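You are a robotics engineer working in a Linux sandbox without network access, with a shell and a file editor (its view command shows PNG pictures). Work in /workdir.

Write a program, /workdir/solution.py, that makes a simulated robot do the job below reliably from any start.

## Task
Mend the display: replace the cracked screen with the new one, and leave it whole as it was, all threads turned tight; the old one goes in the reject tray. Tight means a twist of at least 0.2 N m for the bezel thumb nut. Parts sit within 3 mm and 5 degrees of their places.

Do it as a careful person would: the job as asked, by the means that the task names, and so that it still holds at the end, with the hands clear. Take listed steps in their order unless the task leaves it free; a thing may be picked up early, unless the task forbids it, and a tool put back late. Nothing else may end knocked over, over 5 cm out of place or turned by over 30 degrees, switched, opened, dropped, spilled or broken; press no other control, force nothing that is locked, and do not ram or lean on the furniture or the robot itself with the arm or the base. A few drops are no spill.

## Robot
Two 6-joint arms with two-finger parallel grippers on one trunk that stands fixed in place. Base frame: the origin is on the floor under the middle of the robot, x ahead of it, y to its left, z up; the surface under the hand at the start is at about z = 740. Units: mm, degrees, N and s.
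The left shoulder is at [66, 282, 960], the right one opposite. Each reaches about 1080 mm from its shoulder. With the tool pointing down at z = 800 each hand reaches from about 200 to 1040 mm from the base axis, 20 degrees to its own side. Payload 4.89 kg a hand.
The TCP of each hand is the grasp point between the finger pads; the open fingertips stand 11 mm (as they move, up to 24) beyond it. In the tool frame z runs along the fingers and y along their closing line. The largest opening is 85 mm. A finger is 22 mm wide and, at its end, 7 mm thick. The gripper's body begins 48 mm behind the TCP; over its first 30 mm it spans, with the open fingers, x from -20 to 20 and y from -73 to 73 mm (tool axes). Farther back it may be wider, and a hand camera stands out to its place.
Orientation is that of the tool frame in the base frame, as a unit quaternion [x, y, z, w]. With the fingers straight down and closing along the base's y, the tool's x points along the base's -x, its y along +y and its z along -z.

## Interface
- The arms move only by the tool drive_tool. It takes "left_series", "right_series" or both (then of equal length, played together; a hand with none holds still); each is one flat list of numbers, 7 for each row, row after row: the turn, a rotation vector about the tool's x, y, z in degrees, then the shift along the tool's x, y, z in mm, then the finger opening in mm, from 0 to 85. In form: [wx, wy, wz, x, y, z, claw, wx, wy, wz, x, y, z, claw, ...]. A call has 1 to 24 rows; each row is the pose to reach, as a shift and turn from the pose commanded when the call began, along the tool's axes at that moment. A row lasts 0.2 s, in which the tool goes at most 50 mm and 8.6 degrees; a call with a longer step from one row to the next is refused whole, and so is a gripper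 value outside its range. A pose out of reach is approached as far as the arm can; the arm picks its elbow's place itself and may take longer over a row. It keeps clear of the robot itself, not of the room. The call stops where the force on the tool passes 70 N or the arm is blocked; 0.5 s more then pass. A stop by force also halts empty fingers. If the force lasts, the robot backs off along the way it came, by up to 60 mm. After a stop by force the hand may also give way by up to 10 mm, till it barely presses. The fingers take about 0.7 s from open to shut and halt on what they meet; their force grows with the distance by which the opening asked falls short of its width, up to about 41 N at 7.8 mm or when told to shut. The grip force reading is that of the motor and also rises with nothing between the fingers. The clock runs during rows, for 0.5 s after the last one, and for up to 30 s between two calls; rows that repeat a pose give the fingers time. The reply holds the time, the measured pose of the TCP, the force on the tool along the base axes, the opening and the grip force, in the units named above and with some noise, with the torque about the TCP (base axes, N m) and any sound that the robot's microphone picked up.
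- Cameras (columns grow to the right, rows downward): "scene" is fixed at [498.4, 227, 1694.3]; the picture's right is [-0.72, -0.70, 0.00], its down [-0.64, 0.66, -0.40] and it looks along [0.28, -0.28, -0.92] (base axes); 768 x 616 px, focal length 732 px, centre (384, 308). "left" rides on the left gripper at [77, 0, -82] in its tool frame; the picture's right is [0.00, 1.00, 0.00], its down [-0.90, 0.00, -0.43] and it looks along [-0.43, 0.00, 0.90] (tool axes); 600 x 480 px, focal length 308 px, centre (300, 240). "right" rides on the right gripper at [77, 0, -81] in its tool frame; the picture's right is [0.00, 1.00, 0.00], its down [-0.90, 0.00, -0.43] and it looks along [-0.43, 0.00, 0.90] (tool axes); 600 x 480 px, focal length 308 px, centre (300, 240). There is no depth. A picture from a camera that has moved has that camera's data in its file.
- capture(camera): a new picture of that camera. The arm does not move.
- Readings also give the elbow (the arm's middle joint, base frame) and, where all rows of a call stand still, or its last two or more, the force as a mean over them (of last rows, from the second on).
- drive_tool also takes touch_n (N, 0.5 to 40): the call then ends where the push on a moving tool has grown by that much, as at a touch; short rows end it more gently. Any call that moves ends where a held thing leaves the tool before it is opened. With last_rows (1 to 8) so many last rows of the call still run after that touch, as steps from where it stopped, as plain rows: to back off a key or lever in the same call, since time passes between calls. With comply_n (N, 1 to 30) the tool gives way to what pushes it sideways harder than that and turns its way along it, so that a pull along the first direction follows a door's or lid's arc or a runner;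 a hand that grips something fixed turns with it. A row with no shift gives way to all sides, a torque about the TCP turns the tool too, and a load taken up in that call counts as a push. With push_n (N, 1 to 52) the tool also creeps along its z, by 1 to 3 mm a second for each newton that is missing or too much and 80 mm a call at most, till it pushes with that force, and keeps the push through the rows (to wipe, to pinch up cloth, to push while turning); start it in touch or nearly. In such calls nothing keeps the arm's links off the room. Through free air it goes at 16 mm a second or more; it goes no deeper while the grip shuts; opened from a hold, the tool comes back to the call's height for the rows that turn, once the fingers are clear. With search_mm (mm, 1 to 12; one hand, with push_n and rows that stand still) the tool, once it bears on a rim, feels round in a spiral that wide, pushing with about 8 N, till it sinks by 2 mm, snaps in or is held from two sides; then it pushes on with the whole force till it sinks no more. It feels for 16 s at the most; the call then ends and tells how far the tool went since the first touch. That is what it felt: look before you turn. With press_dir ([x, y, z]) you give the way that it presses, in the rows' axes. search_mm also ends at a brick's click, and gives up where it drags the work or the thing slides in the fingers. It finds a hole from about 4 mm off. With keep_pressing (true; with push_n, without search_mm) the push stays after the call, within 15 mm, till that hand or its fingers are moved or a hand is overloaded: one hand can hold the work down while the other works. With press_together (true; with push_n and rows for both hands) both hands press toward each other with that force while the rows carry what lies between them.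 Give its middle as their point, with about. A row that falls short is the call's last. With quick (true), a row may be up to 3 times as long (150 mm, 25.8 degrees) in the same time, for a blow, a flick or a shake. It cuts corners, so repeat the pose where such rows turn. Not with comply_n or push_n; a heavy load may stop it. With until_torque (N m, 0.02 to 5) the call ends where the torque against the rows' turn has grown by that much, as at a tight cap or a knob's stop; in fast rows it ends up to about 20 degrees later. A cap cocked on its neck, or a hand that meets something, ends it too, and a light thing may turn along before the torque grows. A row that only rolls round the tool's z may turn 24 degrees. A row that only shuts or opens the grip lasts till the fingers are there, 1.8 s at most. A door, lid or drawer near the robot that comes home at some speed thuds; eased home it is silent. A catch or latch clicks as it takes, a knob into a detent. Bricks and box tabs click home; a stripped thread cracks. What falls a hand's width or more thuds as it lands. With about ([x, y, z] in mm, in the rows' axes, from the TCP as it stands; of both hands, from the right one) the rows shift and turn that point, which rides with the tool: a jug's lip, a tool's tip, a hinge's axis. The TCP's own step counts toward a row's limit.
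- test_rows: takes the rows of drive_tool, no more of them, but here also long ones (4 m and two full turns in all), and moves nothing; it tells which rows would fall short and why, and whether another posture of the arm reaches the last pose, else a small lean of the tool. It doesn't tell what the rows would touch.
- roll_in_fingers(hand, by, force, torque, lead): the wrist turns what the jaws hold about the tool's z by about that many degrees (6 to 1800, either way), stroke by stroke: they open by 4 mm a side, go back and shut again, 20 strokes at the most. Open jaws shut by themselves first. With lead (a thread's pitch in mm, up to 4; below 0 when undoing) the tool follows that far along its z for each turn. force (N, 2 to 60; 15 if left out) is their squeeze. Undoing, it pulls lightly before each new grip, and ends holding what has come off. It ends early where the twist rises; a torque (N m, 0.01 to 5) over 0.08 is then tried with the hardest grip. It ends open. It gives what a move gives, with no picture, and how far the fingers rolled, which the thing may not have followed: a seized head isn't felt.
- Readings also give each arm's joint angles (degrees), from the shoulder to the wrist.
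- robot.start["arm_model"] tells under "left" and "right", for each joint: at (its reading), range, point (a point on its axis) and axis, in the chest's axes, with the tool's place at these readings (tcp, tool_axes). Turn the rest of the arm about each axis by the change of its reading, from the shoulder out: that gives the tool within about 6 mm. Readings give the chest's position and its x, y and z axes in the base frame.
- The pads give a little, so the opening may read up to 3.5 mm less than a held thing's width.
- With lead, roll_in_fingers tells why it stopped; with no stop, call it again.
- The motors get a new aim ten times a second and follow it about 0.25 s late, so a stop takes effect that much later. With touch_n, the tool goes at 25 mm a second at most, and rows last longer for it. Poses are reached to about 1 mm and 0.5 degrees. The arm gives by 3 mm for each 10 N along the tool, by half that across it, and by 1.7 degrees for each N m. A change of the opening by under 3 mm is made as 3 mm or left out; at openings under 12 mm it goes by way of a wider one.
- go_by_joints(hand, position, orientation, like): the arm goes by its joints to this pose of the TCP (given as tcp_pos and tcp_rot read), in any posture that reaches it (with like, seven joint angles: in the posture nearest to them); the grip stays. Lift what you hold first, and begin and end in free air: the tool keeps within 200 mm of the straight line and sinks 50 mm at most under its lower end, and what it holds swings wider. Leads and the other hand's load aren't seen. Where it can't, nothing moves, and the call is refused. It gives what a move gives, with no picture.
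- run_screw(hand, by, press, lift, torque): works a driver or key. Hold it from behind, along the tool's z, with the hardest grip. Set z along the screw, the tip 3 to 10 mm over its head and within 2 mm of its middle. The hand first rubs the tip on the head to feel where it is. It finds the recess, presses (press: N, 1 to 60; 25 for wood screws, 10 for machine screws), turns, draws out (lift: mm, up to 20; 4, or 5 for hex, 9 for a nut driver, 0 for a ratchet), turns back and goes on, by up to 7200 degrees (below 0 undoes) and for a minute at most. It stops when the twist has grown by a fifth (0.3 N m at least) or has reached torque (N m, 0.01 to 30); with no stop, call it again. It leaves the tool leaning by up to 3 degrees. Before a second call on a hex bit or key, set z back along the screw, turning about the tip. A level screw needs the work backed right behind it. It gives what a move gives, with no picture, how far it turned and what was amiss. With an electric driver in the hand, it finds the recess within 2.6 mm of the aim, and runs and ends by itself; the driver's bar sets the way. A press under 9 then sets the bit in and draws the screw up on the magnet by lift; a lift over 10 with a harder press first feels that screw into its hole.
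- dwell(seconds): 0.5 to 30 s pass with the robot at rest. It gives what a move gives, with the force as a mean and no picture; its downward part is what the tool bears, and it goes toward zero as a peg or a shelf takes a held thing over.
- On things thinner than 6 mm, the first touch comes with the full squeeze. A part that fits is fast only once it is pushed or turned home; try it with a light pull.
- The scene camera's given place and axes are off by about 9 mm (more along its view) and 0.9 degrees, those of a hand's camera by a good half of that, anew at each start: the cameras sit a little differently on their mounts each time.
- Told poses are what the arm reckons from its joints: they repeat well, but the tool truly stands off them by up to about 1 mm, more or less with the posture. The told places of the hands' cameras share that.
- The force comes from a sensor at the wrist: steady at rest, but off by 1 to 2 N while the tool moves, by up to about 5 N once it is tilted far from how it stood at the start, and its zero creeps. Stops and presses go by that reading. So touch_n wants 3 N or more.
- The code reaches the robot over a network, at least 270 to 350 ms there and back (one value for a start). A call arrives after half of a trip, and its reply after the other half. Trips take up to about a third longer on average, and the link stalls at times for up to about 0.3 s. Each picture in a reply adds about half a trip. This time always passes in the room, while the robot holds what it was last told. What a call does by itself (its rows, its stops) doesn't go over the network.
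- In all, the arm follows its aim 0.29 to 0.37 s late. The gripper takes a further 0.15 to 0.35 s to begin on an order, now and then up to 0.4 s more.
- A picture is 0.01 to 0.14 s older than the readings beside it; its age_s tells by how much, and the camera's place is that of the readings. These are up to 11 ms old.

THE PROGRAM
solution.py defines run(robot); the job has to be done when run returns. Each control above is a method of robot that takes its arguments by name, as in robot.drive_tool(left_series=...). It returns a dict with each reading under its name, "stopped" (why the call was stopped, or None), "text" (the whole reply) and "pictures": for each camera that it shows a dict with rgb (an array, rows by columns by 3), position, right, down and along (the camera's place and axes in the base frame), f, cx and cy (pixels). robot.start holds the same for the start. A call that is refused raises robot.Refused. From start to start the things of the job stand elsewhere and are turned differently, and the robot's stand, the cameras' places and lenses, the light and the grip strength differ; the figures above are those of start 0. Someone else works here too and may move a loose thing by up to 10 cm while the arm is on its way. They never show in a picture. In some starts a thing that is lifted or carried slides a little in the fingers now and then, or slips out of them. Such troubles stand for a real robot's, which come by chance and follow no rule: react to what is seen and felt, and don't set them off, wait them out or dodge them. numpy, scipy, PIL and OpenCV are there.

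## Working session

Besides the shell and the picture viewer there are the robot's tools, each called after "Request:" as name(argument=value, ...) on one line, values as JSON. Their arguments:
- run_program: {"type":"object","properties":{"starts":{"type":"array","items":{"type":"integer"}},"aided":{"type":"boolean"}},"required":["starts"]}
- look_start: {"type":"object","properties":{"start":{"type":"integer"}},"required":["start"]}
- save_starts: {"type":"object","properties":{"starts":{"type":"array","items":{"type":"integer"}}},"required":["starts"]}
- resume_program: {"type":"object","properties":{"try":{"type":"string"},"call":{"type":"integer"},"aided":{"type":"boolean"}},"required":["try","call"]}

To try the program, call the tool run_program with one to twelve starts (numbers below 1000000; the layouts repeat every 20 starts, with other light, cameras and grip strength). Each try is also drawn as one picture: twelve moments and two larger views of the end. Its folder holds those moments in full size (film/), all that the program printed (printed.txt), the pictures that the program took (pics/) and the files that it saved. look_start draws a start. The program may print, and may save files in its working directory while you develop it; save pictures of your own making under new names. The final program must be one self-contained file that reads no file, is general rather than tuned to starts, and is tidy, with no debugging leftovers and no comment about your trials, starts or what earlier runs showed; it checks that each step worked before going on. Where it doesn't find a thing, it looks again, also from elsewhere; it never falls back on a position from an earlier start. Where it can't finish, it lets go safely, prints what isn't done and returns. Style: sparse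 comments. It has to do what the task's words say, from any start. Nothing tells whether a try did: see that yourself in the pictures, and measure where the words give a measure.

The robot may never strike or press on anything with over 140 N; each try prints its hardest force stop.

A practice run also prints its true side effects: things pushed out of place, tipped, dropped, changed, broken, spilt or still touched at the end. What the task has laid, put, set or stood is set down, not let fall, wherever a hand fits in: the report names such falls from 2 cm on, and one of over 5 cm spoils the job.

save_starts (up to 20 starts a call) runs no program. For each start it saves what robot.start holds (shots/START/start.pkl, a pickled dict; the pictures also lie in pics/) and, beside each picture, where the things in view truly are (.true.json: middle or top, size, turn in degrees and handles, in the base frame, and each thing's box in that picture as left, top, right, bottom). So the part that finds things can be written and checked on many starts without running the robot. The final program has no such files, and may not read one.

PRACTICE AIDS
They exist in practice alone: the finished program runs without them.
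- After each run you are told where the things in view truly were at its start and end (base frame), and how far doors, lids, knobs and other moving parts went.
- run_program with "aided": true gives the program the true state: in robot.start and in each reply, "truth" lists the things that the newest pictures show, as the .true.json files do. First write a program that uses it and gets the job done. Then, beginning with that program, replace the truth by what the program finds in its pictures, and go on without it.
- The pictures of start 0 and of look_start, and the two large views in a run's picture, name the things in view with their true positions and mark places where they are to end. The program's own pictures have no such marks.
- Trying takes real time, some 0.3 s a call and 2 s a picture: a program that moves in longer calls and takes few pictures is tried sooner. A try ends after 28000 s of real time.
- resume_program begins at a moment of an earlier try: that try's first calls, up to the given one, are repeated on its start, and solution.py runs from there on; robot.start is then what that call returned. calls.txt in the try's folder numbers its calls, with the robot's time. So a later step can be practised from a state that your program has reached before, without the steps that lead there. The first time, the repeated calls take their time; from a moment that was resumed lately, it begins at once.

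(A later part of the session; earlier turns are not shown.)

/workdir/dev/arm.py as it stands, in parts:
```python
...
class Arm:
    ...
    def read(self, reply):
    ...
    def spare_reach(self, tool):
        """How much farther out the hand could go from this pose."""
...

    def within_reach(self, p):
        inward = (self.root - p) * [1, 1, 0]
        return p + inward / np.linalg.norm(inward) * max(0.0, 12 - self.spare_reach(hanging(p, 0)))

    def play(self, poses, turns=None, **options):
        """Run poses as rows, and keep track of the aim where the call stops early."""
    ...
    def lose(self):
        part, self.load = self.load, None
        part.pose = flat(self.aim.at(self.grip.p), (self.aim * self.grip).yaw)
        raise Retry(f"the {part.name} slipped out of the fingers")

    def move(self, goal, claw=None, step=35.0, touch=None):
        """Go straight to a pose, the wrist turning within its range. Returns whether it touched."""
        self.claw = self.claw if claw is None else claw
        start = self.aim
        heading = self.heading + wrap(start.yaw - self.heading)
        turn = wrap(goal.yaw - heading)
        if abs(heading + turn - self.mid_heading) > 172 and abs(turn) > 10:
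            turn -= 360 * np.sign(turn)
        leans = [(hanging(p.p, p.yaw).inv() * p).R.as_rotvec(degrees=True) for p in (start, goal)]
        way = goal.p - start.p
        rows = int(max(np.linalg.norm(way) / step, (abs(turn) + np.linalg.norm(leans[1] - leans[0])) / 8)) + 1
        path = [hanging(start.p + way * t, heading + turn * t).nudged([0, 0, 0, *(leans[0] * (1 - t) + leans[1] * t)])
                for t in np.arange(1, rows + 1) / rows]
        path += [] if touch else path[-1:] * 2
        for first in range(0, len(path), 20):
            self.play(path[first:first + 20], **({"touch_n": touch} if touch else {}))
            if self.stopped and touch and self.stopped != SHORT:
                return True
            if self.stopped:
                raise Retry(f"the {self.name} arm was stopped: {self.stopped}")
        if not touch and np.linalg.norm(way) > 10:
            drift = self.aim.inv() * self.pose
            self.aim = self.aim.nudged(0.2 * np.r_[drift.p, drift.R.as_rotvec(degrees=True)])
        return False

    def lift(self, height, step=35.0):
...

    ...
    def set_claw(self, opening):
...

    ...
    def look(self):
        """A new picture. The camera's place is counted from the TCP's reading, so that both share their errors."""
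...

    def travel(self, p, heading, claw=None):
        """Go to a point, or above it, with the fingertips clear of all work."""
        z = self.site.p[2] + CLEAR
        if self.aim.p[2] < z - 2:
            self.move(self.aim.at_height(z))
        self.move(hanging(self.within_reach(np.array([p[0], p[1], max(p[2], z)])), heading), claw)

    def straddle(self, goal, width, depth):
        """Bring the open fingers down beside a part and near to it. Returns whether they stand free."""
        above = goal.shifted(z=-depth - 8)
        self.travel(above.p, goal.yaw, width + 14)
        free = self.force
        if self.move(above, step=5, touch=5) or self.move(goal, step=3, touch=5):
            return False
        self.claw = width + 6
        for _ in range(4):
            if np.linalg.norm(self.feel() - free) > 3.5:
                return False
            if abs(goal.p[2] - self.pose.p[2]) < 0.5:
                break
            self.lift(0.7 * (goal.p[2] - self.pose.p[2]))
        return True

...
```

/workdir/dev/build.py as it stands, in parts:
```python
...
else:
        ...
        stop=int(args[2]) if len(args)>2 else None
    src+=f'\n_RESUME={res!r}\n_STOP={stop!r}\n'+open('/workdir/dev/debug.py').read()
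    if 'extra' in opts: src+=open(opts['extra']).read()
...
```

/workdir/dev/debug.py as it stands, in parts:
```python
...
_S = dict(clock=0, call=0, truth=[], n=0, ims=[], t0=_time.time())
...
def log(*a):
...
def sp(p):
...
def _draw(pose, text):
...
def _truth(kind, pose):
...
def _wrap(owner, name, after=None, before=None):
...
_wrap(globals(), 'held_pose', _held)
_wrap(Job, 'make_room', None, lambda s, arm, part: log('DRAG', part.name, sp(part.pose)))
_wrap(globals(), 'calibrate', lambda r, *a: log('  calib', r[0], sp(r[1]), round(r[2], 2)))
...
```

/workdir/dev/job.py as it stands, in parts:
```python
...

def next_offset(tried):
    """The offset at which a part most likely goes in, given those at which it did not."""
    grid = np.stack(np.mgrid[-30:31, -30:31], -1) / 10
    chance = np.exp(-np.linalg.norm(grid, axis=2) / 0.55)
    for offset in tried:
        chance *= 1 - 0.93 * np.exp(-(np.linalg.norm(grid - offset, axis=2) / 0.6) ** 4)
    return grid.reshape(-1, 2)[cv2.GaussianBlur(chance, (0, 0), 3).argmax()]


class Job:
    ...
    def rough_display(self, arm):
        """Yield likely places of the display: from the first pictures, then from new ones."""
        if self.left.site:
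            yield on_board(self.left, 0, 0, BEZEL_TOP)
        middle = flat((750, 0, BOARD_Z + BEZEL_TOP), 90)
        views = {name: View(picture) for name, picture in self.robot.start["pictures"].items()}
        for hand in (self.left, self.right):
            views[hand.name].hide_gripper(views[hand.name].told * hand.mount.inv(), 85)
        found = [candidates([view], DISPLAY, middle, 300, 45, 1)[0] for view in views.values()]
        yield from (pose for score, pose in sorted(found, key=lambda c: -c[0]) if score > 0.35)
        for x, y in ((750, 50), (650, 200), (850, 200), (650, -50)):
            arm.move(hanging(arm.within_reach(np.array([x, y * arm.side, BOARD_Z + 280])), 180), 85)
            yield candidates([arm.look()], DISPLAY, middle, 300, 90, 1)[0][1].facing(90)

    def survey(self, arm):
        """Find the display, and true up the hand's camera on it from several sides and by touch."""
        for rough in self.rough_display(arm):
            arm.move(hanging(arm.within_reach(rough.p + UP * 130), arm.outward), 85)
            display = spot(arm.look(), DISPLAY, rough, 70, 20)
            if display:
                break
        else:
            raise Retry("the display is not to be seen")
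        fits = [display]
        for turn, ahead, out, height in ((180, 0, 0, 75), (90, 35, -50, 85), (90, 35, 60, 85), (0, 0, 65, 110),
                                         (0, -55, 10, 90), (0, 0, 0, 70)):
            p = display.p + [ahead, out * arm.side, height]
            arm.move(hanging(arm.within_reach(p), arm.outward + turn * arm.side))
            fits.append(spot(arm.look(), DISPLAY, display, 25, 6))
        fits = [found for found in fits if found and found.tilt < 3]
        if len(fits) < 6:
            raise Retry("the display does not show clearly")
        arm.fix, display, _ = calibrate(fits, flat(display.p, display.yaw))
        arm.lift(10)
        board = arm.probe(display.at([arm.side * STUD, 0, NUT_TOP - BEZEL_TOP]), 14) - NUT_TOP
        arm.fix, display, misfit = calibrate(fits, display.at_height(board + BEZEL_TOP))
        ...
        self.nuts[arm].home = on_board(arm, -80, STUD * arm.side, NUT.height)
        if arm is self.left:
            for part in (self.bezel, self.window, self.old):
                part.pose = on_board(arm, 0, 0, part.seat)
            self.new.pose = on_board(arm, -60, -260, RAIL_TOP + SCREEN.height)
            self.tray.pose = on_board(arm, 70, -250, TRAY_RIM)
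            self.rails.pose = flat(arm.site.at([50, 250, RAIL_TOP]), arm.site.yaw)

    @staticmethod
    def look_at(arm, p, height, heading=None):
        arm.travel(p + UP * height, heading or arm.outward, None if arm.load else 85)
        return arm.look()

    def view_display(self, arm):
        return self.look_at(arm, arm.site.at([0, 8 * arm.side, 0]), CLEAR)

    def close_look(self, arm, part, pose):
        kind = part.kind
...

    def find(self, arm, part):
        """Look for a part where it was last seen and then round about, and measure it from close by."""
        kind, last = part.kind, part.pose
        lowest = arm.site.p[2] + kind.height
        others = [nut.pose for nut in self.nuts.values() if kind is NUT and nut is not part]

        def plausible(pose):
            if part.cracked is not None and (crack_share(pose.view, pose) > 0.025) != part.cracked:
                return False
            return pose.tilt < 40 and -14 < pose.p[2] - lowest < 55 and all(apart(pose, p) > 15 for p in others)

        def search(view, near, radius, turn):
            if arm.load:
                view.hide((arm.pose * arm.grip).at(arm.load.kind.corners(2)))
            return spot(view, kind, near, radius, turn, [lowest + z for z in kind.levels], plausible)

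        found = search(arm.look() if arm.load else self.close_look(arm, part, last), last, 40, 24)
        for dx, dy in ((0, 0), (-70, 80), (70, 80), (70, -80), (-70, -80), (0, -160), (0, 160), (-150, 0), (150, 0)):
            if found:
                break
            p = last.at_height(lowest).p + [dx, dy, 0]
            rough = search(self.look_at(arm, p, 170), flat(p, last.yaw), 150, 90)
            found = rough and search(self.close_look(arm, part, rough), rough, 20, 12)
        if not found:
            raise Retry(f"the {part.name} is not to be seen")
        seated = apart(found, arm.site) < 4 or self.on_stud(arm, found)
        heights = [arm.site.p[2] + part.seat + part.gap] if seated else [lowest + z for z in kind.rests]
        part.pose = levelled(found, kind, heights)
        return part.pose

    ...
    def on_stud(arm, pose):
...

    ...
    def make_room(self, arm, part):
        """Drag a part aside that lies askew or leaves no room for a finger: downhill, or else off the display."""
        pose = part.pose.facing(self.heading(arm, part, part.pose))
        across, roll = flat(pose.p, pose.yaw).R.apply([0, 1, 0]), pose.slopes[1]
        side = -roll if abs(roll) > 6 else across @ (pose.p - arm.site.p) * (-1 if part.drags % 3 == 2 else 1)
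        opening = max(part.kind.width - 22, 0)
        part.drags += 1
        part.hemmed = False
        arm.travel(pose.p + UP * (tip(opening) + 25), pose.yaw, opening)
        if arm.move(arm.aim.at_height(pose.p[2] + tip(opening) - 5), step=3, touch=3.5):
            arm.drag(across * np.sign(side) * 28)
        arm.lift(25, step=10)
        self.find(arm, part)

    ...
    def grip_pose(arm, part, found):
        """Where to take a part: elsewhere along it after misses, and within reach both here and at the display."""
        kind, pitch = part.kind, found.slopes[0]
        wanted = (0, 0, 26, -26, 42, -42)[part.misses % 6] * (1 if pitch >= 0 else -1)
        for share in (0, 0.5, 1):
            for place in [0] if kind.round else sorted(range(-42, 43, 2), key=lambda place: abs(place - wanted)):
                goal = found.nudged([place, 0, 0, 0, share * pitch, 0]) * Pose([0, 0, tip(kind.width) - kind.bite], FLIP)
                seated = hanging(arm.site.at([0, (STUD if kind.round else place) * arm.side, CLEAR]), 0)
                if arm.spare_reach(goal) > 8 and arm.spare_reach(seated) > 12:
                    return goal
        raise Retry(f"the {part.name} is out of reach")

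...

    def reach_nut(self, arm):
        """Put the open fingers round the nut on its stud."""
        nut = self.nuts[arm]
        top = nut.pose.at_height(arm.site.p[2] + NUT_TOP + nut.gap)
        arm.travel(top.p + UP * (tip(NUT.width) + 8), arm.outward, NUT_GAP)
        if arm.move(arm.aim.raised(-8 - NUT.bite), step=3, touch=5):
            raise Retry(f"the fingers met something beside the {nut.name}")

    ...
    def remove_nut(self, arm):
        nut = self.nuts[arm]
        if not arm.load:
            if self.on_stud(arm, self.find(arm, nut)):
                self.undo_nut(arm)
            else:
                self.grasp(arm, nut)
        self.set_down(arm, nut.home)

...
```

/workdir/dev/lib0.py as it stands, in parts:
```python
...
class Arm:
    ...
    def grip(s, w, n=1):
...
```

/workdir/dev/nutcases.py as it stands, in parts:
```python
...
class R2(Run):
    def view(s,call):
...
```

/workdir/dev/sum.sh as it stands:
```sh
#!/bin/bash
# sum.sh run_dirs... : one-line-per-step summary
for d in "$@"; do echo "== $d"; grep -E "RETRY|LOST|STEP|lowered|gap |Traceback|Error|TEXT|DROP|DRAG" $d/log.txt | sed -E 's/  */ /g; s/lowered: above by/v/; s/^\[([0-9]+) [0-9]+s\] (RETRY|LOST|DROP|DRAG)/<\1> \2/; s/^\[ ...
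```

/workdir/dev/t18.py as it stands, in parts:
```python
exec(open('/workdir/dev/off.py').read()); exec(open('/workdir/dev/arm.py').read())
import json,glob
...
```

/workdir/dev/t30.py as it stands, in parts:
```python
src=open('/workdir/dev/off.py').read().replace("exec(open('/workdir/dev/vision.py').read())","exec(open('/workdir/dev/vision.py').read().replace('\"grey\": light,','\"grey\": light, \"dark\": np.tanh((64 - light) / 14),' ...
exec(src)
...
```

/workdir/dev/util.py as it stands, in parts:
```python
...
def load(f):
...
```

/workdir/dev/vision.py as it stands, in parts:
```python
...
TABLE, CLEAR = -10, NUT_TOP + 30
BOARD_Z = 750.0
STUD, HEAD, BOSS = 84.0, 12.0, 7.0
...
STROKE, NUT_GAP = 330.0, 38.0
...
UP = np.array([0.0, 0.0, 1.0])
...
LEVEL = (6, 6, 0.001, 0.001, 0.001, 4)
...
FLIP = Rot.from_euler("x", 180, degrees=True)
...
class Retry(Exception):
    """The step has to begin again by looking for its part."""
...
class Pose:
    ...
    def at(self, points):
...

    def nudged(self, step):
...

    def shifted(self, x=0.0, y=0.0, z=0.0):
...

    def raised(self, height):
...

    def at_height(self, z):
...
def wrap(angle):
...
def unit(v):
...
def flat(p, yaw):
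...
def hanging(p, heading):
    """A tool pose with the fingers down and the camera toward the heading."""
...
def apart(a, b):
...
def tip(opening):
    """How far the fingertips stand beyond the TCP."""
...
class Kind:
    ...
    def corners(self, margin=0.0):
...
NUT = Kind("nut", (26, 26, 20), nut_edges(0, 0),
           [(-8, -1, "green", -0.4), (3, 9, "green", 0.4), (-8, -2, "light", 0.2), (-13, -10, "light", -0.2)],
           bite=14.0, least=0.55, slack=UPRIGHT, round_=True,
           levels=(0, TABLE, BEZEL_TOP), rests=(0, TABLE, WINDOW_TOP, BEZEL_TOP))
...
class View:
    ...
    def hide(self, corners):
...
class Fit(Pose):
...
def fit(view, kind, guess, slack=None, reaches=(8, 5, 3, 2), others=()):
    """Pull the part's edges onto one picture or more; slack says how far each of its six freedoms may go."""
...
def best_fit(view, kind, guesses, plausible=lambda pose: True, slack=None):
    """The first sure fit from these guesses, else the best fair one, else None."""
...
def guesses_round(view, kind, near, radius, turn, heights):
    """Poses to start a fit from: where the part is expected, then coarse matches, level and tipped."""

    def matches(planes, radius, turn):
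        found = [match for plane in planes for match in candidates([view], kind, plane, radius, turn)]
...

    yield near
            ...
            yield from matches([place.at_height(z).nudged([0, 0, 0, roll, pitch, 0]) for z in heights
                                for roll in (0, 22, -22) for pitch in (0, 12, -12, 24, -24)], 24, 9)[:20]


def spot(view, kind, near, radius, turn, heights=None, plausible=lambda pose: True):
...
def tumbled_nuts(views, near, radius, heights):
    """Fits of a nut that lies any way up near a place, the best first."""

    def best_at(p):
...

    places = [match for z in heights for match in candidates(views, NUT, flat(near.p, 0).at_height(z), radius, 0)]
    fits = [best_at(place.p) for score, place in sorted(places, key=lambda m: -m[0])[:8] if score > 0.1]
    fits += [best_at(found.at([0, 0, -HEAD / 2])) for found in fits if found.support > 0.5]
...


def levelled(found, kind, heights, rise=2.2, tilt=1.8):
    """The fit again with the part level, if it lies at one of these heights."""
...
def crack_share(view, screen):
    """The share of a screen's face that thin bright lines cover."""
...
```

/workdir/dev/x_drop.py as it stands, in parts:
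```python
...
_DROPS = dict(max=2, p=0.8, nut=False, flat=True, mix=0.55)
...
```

```bash
cd /workdir; python - <<'E'
s=open('dev/arm.py').read()
s=s.replace('''    def within_reach(self, p):
        inward = (self.root - p) * [1, 1, 0]
        return p + inward / np.linalg.norm(inward) * max(0.0, 12 - self.spare_reach(hanging(p, 0)))
''','''    def within_reach(self, tool):
        return Pose(tool.p + unit((self.root - tool.p) * [1, 1, 0]) * max(0.0, 12 - self.spare_reach(tool)), tool.R)

    def leaning_in(self, tool, spare):
        """The pose leaned toward the shoulder, as far as it takes to have so much reach to spare."""
        axis = unit(np.cross(UP, self.root - tool.p))
        poses = [Pose(tool.p, Rot.from_rotvec(axis * lean, degrees=True) * tool.R) for lean in range(0, 25, 4)]
        return next((pose for pose in poses if self.spare_reach(pose) > spare), poses[-1])
''')
s=s.replace('''        part.pose = flat(self.aim.at(self.grip.p), (self.aim * self.grip).yaw)
''','''        part.pose, part.misses = flat(self.aim.at(self.grip.p), (self.aim * self.grip).yaw), 1
''')
s=s.replace('''            self.move(self.aim.at_height(z))
        self.move(hanging(self.within_reach(np.array([p[0], p[1], max(p[2], z)])), heading), claw)
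''','''            self.move(self.within_reach(self.aim.at_height(z)))
        self.move(self.within_reach(hanging([p[0], p[1], max(p[2], z)], heading)), claw)
''')
s=s.replace('''        free = self.force
        if self.move(above, step=5, touch=5) or self.move(goal, step=3, touch=5):
            return False
''','''        if self.move(above, step=5, touch=5):
            return False
        free = self.force
        if self.move(goal, step=3, touch=5):
            return False
''')
open('dev/arm.py','w').write(s)

s=open('dev/job.py').read()
s=s.replace("hanging(arm.within_reach(np.array([x, y * arm.side, BOARD_Z + 280])), 180)","arm.within_reach(hanging([x, y * arm.side, BOARD_Z + 280], 180))")
s=s.replace("hanging(arm.within_reach(rough.p + UP * 130), arm.outward)","arm.within_reach(hanging(rough.p + UP * 130, arm.outward))")
s=s.replace("hanging(arm.within_reach(p), arm.outward + turn * arm.side)","arm.within_reach(hanging(p, arm.outward + turn * arm.side))")
a=s.index("    def find(self, arm, part):"); b=s.index("    @staticmethod\n    def on_stud")
s=s[:a]+'''    def roam(self, arm, last):
        """Yield wide views round a place, each with the pose that it looks at."""
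        for dx, dy in ((0, 0), (-70, 80), (70, 80), (70, -80), (-70, -80), (0, -160), (0, 160), (-150, 0), (150, 0)):
            p = last.at_height(arm.site.p[2] + 15).p + [dx, dy, 0]
            yield self.look_at(arm, p, 165), flat(p, last.yaw)

    def search(self, arm, part):
        """Look for a part where it was last seen and then round about, and measure it from close by."""
        kind, last = part.kind, part.pose
        lowest = arm.site.p[2] + kind.height

        def plausible(pose):
            if part.cracked is not None and (crack_share(pose.view, pose) > 0.025) != part.cracked:
                return False
            return pose.tilt < 70 and -14 < pose.p[2] - lowest < 55

        def spot_in(view, near, radius, turn):
            if arm.load:
                view.hide((arm.pose * arm.grip).at(arm.load.kind.corners(2)))
            return spot(view, kind, near, radius, turn, [lowest + z for z in kind.levels], plausible)

        found = spot_in(arm.look() if arm.load else self.close_look(arm, part, last), last, 40, 24)
        roughs = filter(None, (spot_in(view, near, 150, 90) for view, near in self.roam(arm, last)))
        return found or first(spot_in(self.close_look(arm, part, rough), rough, 20, 12) for rough in roughs)

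    def search_nut(self, arm, nut):
        """A nut that does not stand where it was left may lie any way up, and is looked at from three sides."""
        last = nut.pose
        heights = [arm.site.p[2] + z + 13 for z in NUT.levels]
        others = [other.pose for other in self.nuts.values() if other is not nut]
        tried = list(others)

        def sure(views, near, radius, besides):
            fits = tumbled_nuts(views, near, radius, heights)
            return [found for found in fits if found.support > 0.7 and all(apart(found, p) > 20 for p in besides)]

        def examine(near):
            tried.append(near)
            stands = [flat(near.p, arm.outward).at([ahead, left, 0]) for ahead, left in ((-50, 0), (0, 55), (0, -55))]
            found = first(sure([self.look_at(arm, p, 60) for p in stands], near, 60, others))
            return fit(found.view, NUT, flat(found.p, 0), LEVEL) if found and found.tilt < 20 else found

        if last.tilt < 20 and not nut.misses:
            found = best_fit(self.close_look(arm, nut, last), NUT, [last], lambda pose: apart(pose, last) < 3)
            if found:
                return found
        roughs = (first(sure([view], near, 150, tried)) for view, near in self.roam(arm, last))
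        return examine(last) or first(map(examine, filter(None, roughs)))

    def find(self, arm, part):
        kind = part.kind
        found = self.search_nut(arm, part) if kind is NUT else self.search(arm, part)
        if not found:
            raise Retry(f"the {part.name} is not to be seen")
        seated = apart(found, arm.site) < 4 or self.on_stud(arm, found)
        heights = [part.seat + part.gap] if seated else [kind.height + z for z in kind.rests]
        part.pose = levelled(found, kind, arm.site.p[2] + np.array(heights))
        return part.pose

'''+s[b:]
s=s.replace('''        arm.travel(pose.p + UP * (tip(opening) + 25), pose.yaw, opening)
        if arm.move(arm.aim.at_height(pose.p[2] + tip(opening) - 5), step=3, touch=3.5):
''','''        touching = arm.leaning_in(hanging(pose.p, pose.yaw), 40).shifted(z=-tip(opening))
        arm.travel(touching.p + UP * 25, pose.yaw, opening)
        arm.move(touching.at_height(arm.aim.p[2]))
        if arm.move(touching.raised(-5), step=3, touch=3.5):
''')
s=s.replace('''        for share in (0, 0.5, 1):
            for place in [0] if kind.round else sorted(range(-42, 43, 2), key=lambda place: abs(place - wanted)):
                goal = found.nudged([place, 0, 0, 0, share * pitch, 0]) * Pose([0, 0, tip(kind.width) - kind.bite], FLIP)
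''','''        for lean in (0, 8, -8, 16, -16, pitch):
            back = tip(kind.width) - kind.bite + 0.15 * abs(lean)
            for place in [0] if kind.round else sorted(range(-42, 43, 2), key=lambda place: abs(place - wanted)):
                goal = found.nudged([place, 0, 0, 0, lean, 0]) * Pose([0, 0, back], FLIP)
''')
s=s.replace('''    def reach_nut(self, arm):''','''    def turn_up(self, arm, nut):
        """Bring a toppled nut to its place, the head inward; from there, turn it up as far as the hand can lean."""
        pose, inward = nut.pose, arm.outward + 180
        x, y, z = pose.R.apply(UP)
        azimuth = inward if pose.tilt > 165 else np.degrees(np.arctan2(y, x))
        offsets = [k * arm.side for k in (0, -180, -90, -45, -135)]
        offsets = [k for k in offsets if abs(wrap(azimuth + k - arm.mid_heading)) < 155]
        offset = offsets[nut.misses % len(offsets)]
        ready = apart(pose, nut.home) < 30 and abs(wrap(azimuth - inward)) < 25 and not offset
        lean, turn = (-20, min(pose.tilt - 90 * (pose.tilt > 105), 80)) if ready else (0, 0)
        bite = min(13 * np.hypot(x, y) + 6 * abs(z) - 6, 6)

        def hold(head, heading, lean):
            return hanging(head, heading).nudged([0, 0, 0, 0, lean, 0]).shifted(3, 0, bite - tip(NUT.width))

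        nut.misses += 1
        if not arm.straddle(hold(pose.at([0, 0, -HEAD / 2]), azimuth + offset, lean), NUT.width, NUT.height):
            raise Retry(f"the fingers met something beside the {nut.name}")
        arm.set_claw(0)
        if not 15 < arm.opening < 30:
            raise Retry(f"the fingers missed the {nut.name}")
        nut.pose, nut.misses = Pose(nut.home.p, pose.R), 0
        goal = hold(nut.home.at([0, 0, -HEAD / 2]), inward + offset, lean + turn)
        high = max(arm.site.p[2] + CLEAR + 20, arm.aim.p[2] + 20)
        arm.move(arm.aim.at_height(high), step=10)
        arm.move(goal.at_height(high), step=10)
        if not arm.move(goal.raised(8), step=4, touch=4):
            arm.move(goal.raised(-12), step=1.2, touch=3.5)
        arm.set_claw(NUT_GAP)
        arm.lift(30, step=8)

    def upright_nut(self, arm):
        nut = self.nuts[arm]
        for _ in range(8):
            if self.find(arm, nut).tilt < 20:
                return nut.pose
            self.turn_up(arm, nut)
        raise Retry(f"the {nut.name} does not stay upright")

    def reach_nut(self, arm):''')
s=s.replace("self.on_stud(arm, self.find(arm, nut))","self.on_stud(arm, self.upright_nut(arm))")
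s=s.replace('''def next_offset(tried):''','''def first(results):
    return next(filter(None, results), None)


def next_offset(tried):''')
open('dev/job.py','w').write(s)
s=open('dev/arm.py').read()
s=s.replace("for first in range(0, len(path), 20):\n            self.play(path[first:first + 20]","for row in range(0, len(path), 20):\n            self.play(path[row:row + 20]")
open('dev/arm.py','w').write(s)
s=open('dev/vision.py').read()
s=s.replace("fits = [best_at(place.p) for score, place in sorted(places, key=lambda m: -m[0])[:8] if score > 0.1]","fits = [best_at(place.p) for score, place in places if score > 0.05]")
s=s.replace("for roll in (0, 22, -22) for pitch","for roll in (0, 22, -22, 50, -50) for pitch")
open('dev/vision.py','w').write(s)
s=open('dev/debug.py').read()
s=s.replace("_wrap(Job, 'make_room'","""def _tumbled(r, views, near, *a):
    u = [f for i, f in enumerate(r) if all(apart(f, o) > 15 for o in r[:i])][:3]
    for f in u: log('  spot tumbled', len(views), sp(f), 'lead', f.lead, 'c', f.at([0, 0, -10]), _truth(NUT, f))
    if u: _draw(u[0], f"{_S['call']} tumbled {sp(u[0])}")
_wrap(globals(), 'tumbled_nuts', _tumbled)
_wrap(Job, 'turn_up', None, lambda s, arm, nut: log('TURN', nut.name, sp(nut.pose), 'misses', nut.misses))
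_wrap(Job, 'make_room'""")
open('dev/debug.py','w').write(s)
E
sed -i 's/DROP|DRAG/DROP|DRAG|TURN/g' dev/sum.sh
grep -n "STATE 4" runs/016_start*/log.txt; for s in 1 11 16; do grep -E "NUT|DROP|STEP" runs/016_start$s/log.txt | cut -c1-180; done; grep -n "RETRY\|DROP\|STATE" runs/015_start7/log.txt | tail -20
```

```text
runs/016_start0/log.txt:183:[159 376s] STATE 4
runs/016_start1/log.txt:183:[159 354s] STATE 4
runs/016_start11/log.txt:183:[159 342s] STATE 4
runs/016_start12/log.txt:183:[159 357s] STATE 4
runs/016_start13/log.txt:183:[159 361s] STATE 4
runs/016_start14/log.txt:184:[160 361s] STATE 4
runs/016_start16/log.txt:183:[159 355s] STATE 4
runs/016_start2/log.txt:184:[160 366s] STATE 4
runs/016_start5/log.txt:184:[160 364s] STATE 4
runs/016_start9/log.txt:184:[160 366s] STATE 4
[0 0s] STEP left survey
[20 47s] STEP right survey
[41 92s] STEP right remove_nut
[83 192s] DROP right nut 73
[88 202s] NUT {'name': 'bezel thumb nut', 'centre': [733.0, -110.0, 761.0], 'size': [26.0, 26.0, 20.0], 'yaw': -32.0, 'tilt': 51, 'foot_top_z': [742.0, 781.0]}
[100 221s] STEP left remove_nut
[142 325s] DROP left nut 76
[147 335s] NUT {'name': 'bezel thumb nut', 'centre': [738.0, 58.0, 760.0], 'size': [26.0, 26.0, 20.0], 'yaw': -176.0, 'tilt': 0, 'foot_top_z': [750.0, 770.0]}
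[159 354s] STEP left retire
[0 0s] STEP left survey
[20 42s] STEP right survey
[41 85s] STEP right remove_nut
[83 183s] DROP right nut 29
[88 193s] NUT {'name': 'bezel thumb nut', 'centre': [701.0, -9.0, 760.0], 'size': [26.0, 26.0, 20.0], 'yaw': -138.0, 'tilt': 180, 'foot_top_z': [750.0, 770.0]}
[100 211s] STEP left remove_nut
[142 314s] DROP left nut 64
[147 324s] NUT {'name': 'bezel thumb nut', 'centre': [711.0, 162.0, 761.0], 'size': [26.0, 26.0, 20.0], 'yaw': 164.0, 'tilt': 51, 'foot_top_z': [742.0, 781.0]}
[159 342s] STEP left retire
[0 0s] STEP left survey
[20 44s] STEP right survey
[41 89s] STEP right remove_nut
[83 190s] DROP right nut 57
[88 200s] NUT {'name': 'bezel thumb nut', 'centre': [687.0, -50.0, 763.0], 'size': [26.0, 26.0, 20.0], 'yaw': 82.0, 'tilt': 90, 'foot_top_z': [749.0, 777.0]}
[100 219s] STEP left remove_nut
[142 325s] DROP left nut 28
[147 336s] NUT {'name': 'bezel thumb nut', 'centre': [701.0, 108.0, 760.0], 'size': [26.0, 26.0, 20.0], 'yaw': 4.0, 'tilt': 180, 'foot_top_z': [750.0, 770.0]}
[159 355s] STEP left retire
26:[20 42s] STATE 1
52:[42 88s] STATE 2
105:[88 198s] STATE 3
158:[135 313s] STATE 4
177:[150 345s] DROP bezel [ -0. 176.  74.]
180:[151 347s] RETRY the bezel slipped out of the fingers
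198:[166 375s] DROP bezel [ 40. 211.  72.]
201:[167 377s] RETRY the bezel slipped out of the fingers
228:[186 413s] STATE 5
247:[201 440s] DROP window [-0. 82. 61.]
250:[202 441s] RETRY the window slipped out of the fingers
273:[224 541s] RETRY the window is not to be seen
294:[244 646s] RETRY the window is not to be seen
315:[264 735s] RETRY the window is not to be seen
336:[284 831s] RETRY the window is not to be seen
357:[304 925s] RETRY the window is not to be seen
378:[324 1024s] RETRY the window is not to be seen
399:[344 1118s] RETRY the window is not to be seen
420:[364 1220s] RETRY the window is not to be seen
441:[384 1322s] RETRY the window is not to be seen
```

```bash
cd /workdir; sed -i 's/offset = offsets\[nut.misses % len(offsets)\]/offset = offsets[max(nut.misses - 1, 0) % len(offsets)]/' dev/job.py
cat > /tmp/nut4.py <<'E'
_DROPS.update(nut=True, flat=False, p=1, max=2, mix=0)
_steps = Job.steps
Job.steps = lambda s: _steps(s)[:4]
E
cat dev/x_drop.py /tmp/nut4.py > /tmp/x.py; python dev/build.py debug extra=/tmp/x.py; python -m pyflakes solution.py 2>/dev/null | head
```

```text
(no output)
```

Request:
run_program(starts=[1,3,5,8,11,16], aided=true)

```text
start 1: the program ran to its end; ended at 812 s after 330 calls; force stops 0; side effects: none; picture: runs/017_start1/film.png
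truly, at the start (base frame, mm): new screen middle [753.0, -285.0, 763.0], turned -90.0 degrees; display window middle [813.0, -25.0, 779.0], turned -90.0 degrees; display bezel middle [813.0, -25.0, 777.0], turned -90.0 degrees; bezel thumb nut middle [813.0, 59.0, 796.0], turned -90.0 degrees; bezel thumb nut middle [813.0, -109.0, 796.0], turned -90.0 degrees; cracked screen middle [813.0, -25.0, 772.0], turned -90.0 degrees; reject tray top [852.0, -270.0, 754.0], turned 97.0 degrees; reject tray middle [852.0, -270.0, 763.0], turned 97.0 degrees; display housing middle [813.0, -25.0, 774.0], turned -90.0 degrees; display work board middle [853.0, -25.0, 766.0], turned -90.0 degrees
truly, at the end (base frame, mm): new screen middle [753.0, -285.0, 763.0], turned -90.0 degrees; display window middle [812.0, -25.0, 779.0], turned -90.0 degrees; display bezel middle [813.0, -25.0, 777.0], turned -90.0 degrees; bezel thumb nut middle [734.0, 60.0, 760.0], turned 15.0 degrees; bezel thumb nut middle [733.0, -109.0, 760.0], turned -74.0 degrees; cracked screen middle [812.0, -26.0, 772.0], turned -90.0 degrees; reject tray top [852.0, -270.0, 754.0], turned 97.0 degrees; reject tray middle [852.0, -270.0, 763.0], turned 97.0 degrees; display housing middle [812.0, -25.0, 774.0], turned -90.0 degrees; display work board middle [853.0, -25.0, 766.0], turned -90.0 degrees
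Setback: the right nut slipped out of the fingers.
Setback: the fingers met something beside the right nut.
Setback: the fingers met something beside the right nut.
Setback: the left nut slipped out of the fingers.
Setback: the fingers met something beside the left nut.
Setback: the left nut slipped out of the fingers.
The display is mended.
sim 812.0 real 1213 calls 330

start 3: the program ran to its end; ended at 1099 s after 409 calls; force stops 1, the hardest at 70 N; side effects: none; picture: runs/017_start3/film.png
truly, at the start (base frame, mm): new screen middle [653.0, -185.0, 763.0], turned -90.0 degrees; display window middle [713.0, 75.0, 779.0], turned -90.0 degrees; display bezel middle [713.0, 75.0, 777.0], turned -90.0 degrees; bezel thumb nut middle [713.0, 159.0, 796.0], turned -90.0 degrees; bezel thumb nut middle [713.0, -9.0, 796.0], turned -90.0 degrees; cracked screen middle [713.0, 75.0, 772.0], turned -90.0 degrees; reject tray top [793.0, -185.0, 754.0], turned -90.0 degrees; display housing middle [713.0, 75.0, 774.0], turned -90.0 degrees; display work board middle [753.0, 75.0, 766.0], turned -90.0 degrees; display leaflet middle [1033.0, 75.0, 873.0], turned -90.0 degrees; reject tray middle [793.0, -185.0, 763.0], turned -90.0 degrees
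truly, at the end (base frame, mm): new screen middle [653.0, -185.0, 763.0], turned -90.0 degrees; display window middle [713.0, 74.0, 779.0], turned -89.0 degrees; display bezel middle [714.0, 75.0, 777.0], turned -89.0 degrees; bezel thumb nut middle [633.0, 135.0, 763.0], turned -16.0 degrees; bezel thumb nut middle [633.0, -8.0, 760.0], turned -164.0 degrees; cracked screen middle [713.0, 74.0, 772.0], turned -90.0 degrees; reject tray top [793.0, -185.0, 754.0], turned -90.0 degrees; reject tray middle [793.0, -185.0, 763.0], turned -90.0 degrees; display housing middle [713.0, 75.0, 774.0], turned -89.0 degrees; display work board middle [753.0, 75.0, 766.0], turned -90.0 degrees
Setback: the right nut slipped out of the fingers.
Setback: the left nut slipped out of the fingers.
Setback: the fingers met something beside the left nut.
Setback: the fingers met something beside the left nut.
Setback: the fingers met something beside the left nut.
Setback: the left arm was stopped: it fell short.
Setback: the fingers met something beside the left nut.
Setback: the fingers met something beside the left nut.
Setback: the fingers met something beside the left nut.
Setback: the fingers met something beside the left nut.
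Setback: the left nut slipped out of the fingers.
Giving up: 10 setbacks in one step.
Not done: take the left nut off.
sim 1098.6 real 1635 calls 409

start 5: the program ran to its end; ended at 1043 s after 380 calls; force stops 0; side effects: none; picture: runs/017_start5/film.png
truly, at the start (base frame, mm): new screen middle [703.0, -185.0, 763.0], turned -90.0 degrees; display window middle [763.0, 75.0, 779.0], turned -90.0 degrees; display bezel middle [763.0, 75.0, 777.0], turned -90.0 degrees; bezel thumb nut middle [763.0, 159.0, 796.0], turned -90.0 degrees; bezel thumb nut middle [763.0, -9.0, 796.0], turned -90.0 degrees; cracked screen middle [763.0, 75.0, 772.0], turned -90.0 degrees; reject tray top [843.0, -185.0, 754.0], turned -90.0 degrees; reject tray middle [843.0, -185.0, 763.0], turned -90.0 degrees; display housing middle [763.0, 75.0, 774.0], turned -90.0 degrees; display work board middle [803.0, 75.0, 766.0], turned -90.0 degrees
truly, at the end (base frame, mm): new screen middle [703.0, -185.0, 763.0], turned -90.0 degrees; display window middle [764.0, 75.0, 779.0], turned -90.0 degrees; display bezel middle [763.0, 76.0, 777.0], turned -90.0 degrees; bezel thumb nut middle [683.0, 159.0, 760.0], turned 15.0 degrees; bezel thumb nut middle [684.0, -9.0, 760.0], turned 106.0 degrees; cracked screen middle [763.0, 75.0, 772.0], turned -90.0 degrees; reject tray top [843.0, -185.0, 754.0], turned -90.0 degrees; reject tray middle [843.0, -185.0, 763.0], turned -90.0 degrees; display housing middle [763.0, 75.0, 774.0], turned -90.0 degrees; display work board middle [803.0, 75.0, 766.0], turned -90.0 degrees
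Setback: the right nut slipped out of the fingers.
Setback: the fingers met something beside the right nut.
Setback: the right nut slipped out of the fingers.
Setback: the left nut slipped out of the fingers.
Setback: the left nut is not to be seen.
Setback: the left nut is not to be seen.
The display is mended.
sim 1043.2 real 1590 calls 380

start 8: the program ran to its end; ended at 1619 s after 524 calls; force stops 0; side effects: none; picture: runs/017_start8/film.png
truly, at the start (base frame, mm): new screen middle [603.0, -185.0, 763.0], turned -90.0 degrees; display window middle [663.0, 75.0, 779.0], turned -90.0 degrees; display bezel middle [663.0, 75.0, 777.0], turned -90.0 degrees; bezel thumb nut middle [663.0, 159.0, 796.0], turned -90.0 degrees; bezel thumb nut middle [663.0, -9.0, 796.0], turned -90.0 degrees; cracked screen middle [663.0, 75.0, 772.0], turned -90.0 degrees; reject tray top [743.0, -185.0, 754.0], turned -90.0 degrees; display housing middle [663.0, 75.0, 774.0], turned -90.0 degrees; display work board middle [703.0, 75.0, 766.0], turned -90.0 degrees; reject tray middle [743.0, -185.0, 763.0], turned -90.0 degrees; display leaflet middle [983.0, 75.0, 873.0], turned -90.0 degrees
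truly, at the end (base frame, mm): new screen middle [603.0, -185.0, 763.0], turned -90.0 degrees; display window middle [663.0, 75.0, 779.0], turned -90.0 degrees; display bezel middle [663.0, 76.0, 779.0], turned -90.0 degrees; bezel thumb nut middle [663.0, 159.0, 796.0], turned -90.0 degrees; bezel thumb nut middle [401.0, -55.0, 753.0], turned -21.0 degrees; cracked screen middle [663.0, 75.0, 772.0], turned -90.0 degrees; reject tray top [743.0, -185.0, 754.0], turned -90.0 degrees; reject tray middle [743.0, -185.0, 763.0], turned -90.0 degrees; display housing middle [663.0, 75.0, 774.0], turned -90.0 degrees; display work board middle [703.0, 75.0, 766.0], turned -90.0 degrees
Setback: the right nut slipped out of the fingers.
Setback: the right nut is not to be seen.
Setback: the right nut is not to be seen.
Setback: the right nut is not to be seen.
Setback: the right nut is not to be seen.
Setback: the right nut is not to be seen.
Setback: the right nut is not to be seen.
Setback: the right nut is not to be seen.
Setback: the right nut is not to be seen.
Setback: the right nut is not to be seen.
Giving up: 10 setbacks in one step.
Not done: take the right nut off; take the left nut off.
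sim 1619.0 real 2562 calls 524

start 11: the program ran to its end; ended at 761 s after 325 calls; force stops 0; side effects: none; picture: runs/017_start11/film.png
truly, at the start (base frame, mm): new screen middle [703.0, -185.0, 763.0], turned -90.0 degrees; display window middle [763.0, 75.0, 779.0], turned -90.0 degrees; display bezel middle [763.0, 75.0, 777.0], turned -90.0 degrees; bezel thumb nut middle [763.0, 159.0, 796.0], turned -90.0 degrees; bezel thumb nut middle [763.0, -9.0, 796.0], turned -90.0 degrees; cracked screen middle [763.0, 75.0, 772.0], turned -90.0 degrees; reject tray top [843.0, -185.0, 754.0], turned -90.0 degrees; reject tray middle [843.0, -185.0, 763.0], turned -90.0 degrees; display housing middle [763.0, 75.0, 774.0], turned -90.0 degrees; display work board middle [803.0, 75.0, 766.0], turned -90.0 degrees
truly, at the end (base frame, mm): new screen middle [703.0, -185.0, 763.0], turned -90.0 degrees; display window middle [763.0, 76.0, 779.0], turned -90.0 degrees; display bezel middle [763.0, 76.0, 777.0], turned -90.0 degrees; bezel thumb nut middle [741.0, 268.0, 763.0], turned 94.0 degrees; bezel thumb nut middle [684.0, -9.0, 760.0], turned -75.0 degrees; cracked screen middle [763.0, 76.0, 772.0], turned -90.0 degrees; reject tray top [843.0, -185.0, 754.0], turned -90.0 degrees; reject tray middle [843.0, -185.0, 763.0], turned -90.0 degrees; display housing middle [763.0, 75.0, 774.0], turned -90.0 degrees; display work board middle [803.0, 75.0, 766.0], turned -90.0 degrees
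Setback: the right nut slipped out of the fingers.
Setback: the left nut slipped out of the fingers.
Setback: the fingers met something beside the left nut.
Setback: the fingers met something beside the left nut.
Setback: the fingers met something beside the left nut.
Setback: the fingers met something beside the left nut.
Setback: the fingers met something beside the left nut.
Setback: the fingers met something beside the left nut.
Setback: the fingers met something beside the left nut.
Setback: the fingers met something beside the left nut.
Setback: the fingers met something beside the left nut.
Giving up: 10 setbacks in one step.
Not done: take the left nut off.
sim 760.4 real 1197 calls 325

start 16: the program ran to its end; ended at 629 s after 253 calls; force stops 0; side effects: none; picture: runs/017_start16/film.png
truly, at the start (base frame, mm): new screen middle [703.0, -235.0, 763.0], turned -90.0 degrees; display window middle [763.0, 25.0, 779.0], turned -90.0 degrees; display bezel middle [763.0, 25.0, 777.0], turned -90.0 degrees; bezel thumb nut middle [763.0, 109.0, 796.0], turned -90.0 degrees; bezel thumb nut middle [763.0, -59.0, 796.0], turned -90.0 degrees; cracked screen middle [763.0, 25.0, 772.0], turned -90.0 degrees; reject tray top [843.0, -235.0, 754.0], turned -90.0 degrees; reject tray middle [843.0, -235.0, 763.0], turned -90.0 degrees; display housing middle [763.0, 25.0, 774.0], turned -90.0 degrees
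truly, at the end (base frame, mm): new screen middle [703.0, -235.0, 763.0], turned -90.0 degrees; display window middle [764.0, 25.0, 779.0], turned -90.0 degrees; display bezel middle [764.0, 25.0, 777.0], turned -90.0 degrees; bezel thumb nut middle [683.0, 109.0, 760.0], turned 143.0 degrees; bezel thumb nut middle [683.0, -59.0, 760.0], turned -105.0 degrees; cracked screen middle [764.0, 25.0, 772.0], turned -90.0 degrees; reject tray top [843.0, -235.0, 754.0], turned -90.0 degrees; reject tray middle [843.0, -235.0, 763.0], turned -90.0 degrees; display housing middle [764.0, 25.0, 774.0], turned -90.0 degrees; display work board middle [803.0, 25.0, 766.0], turned -90.0 degrees
Setback: the right nut slipped out of the fingers.
Setback: the left nut slipped out of the fingers.
The display is mended.
sim 628.9 real 959 calls 253
```

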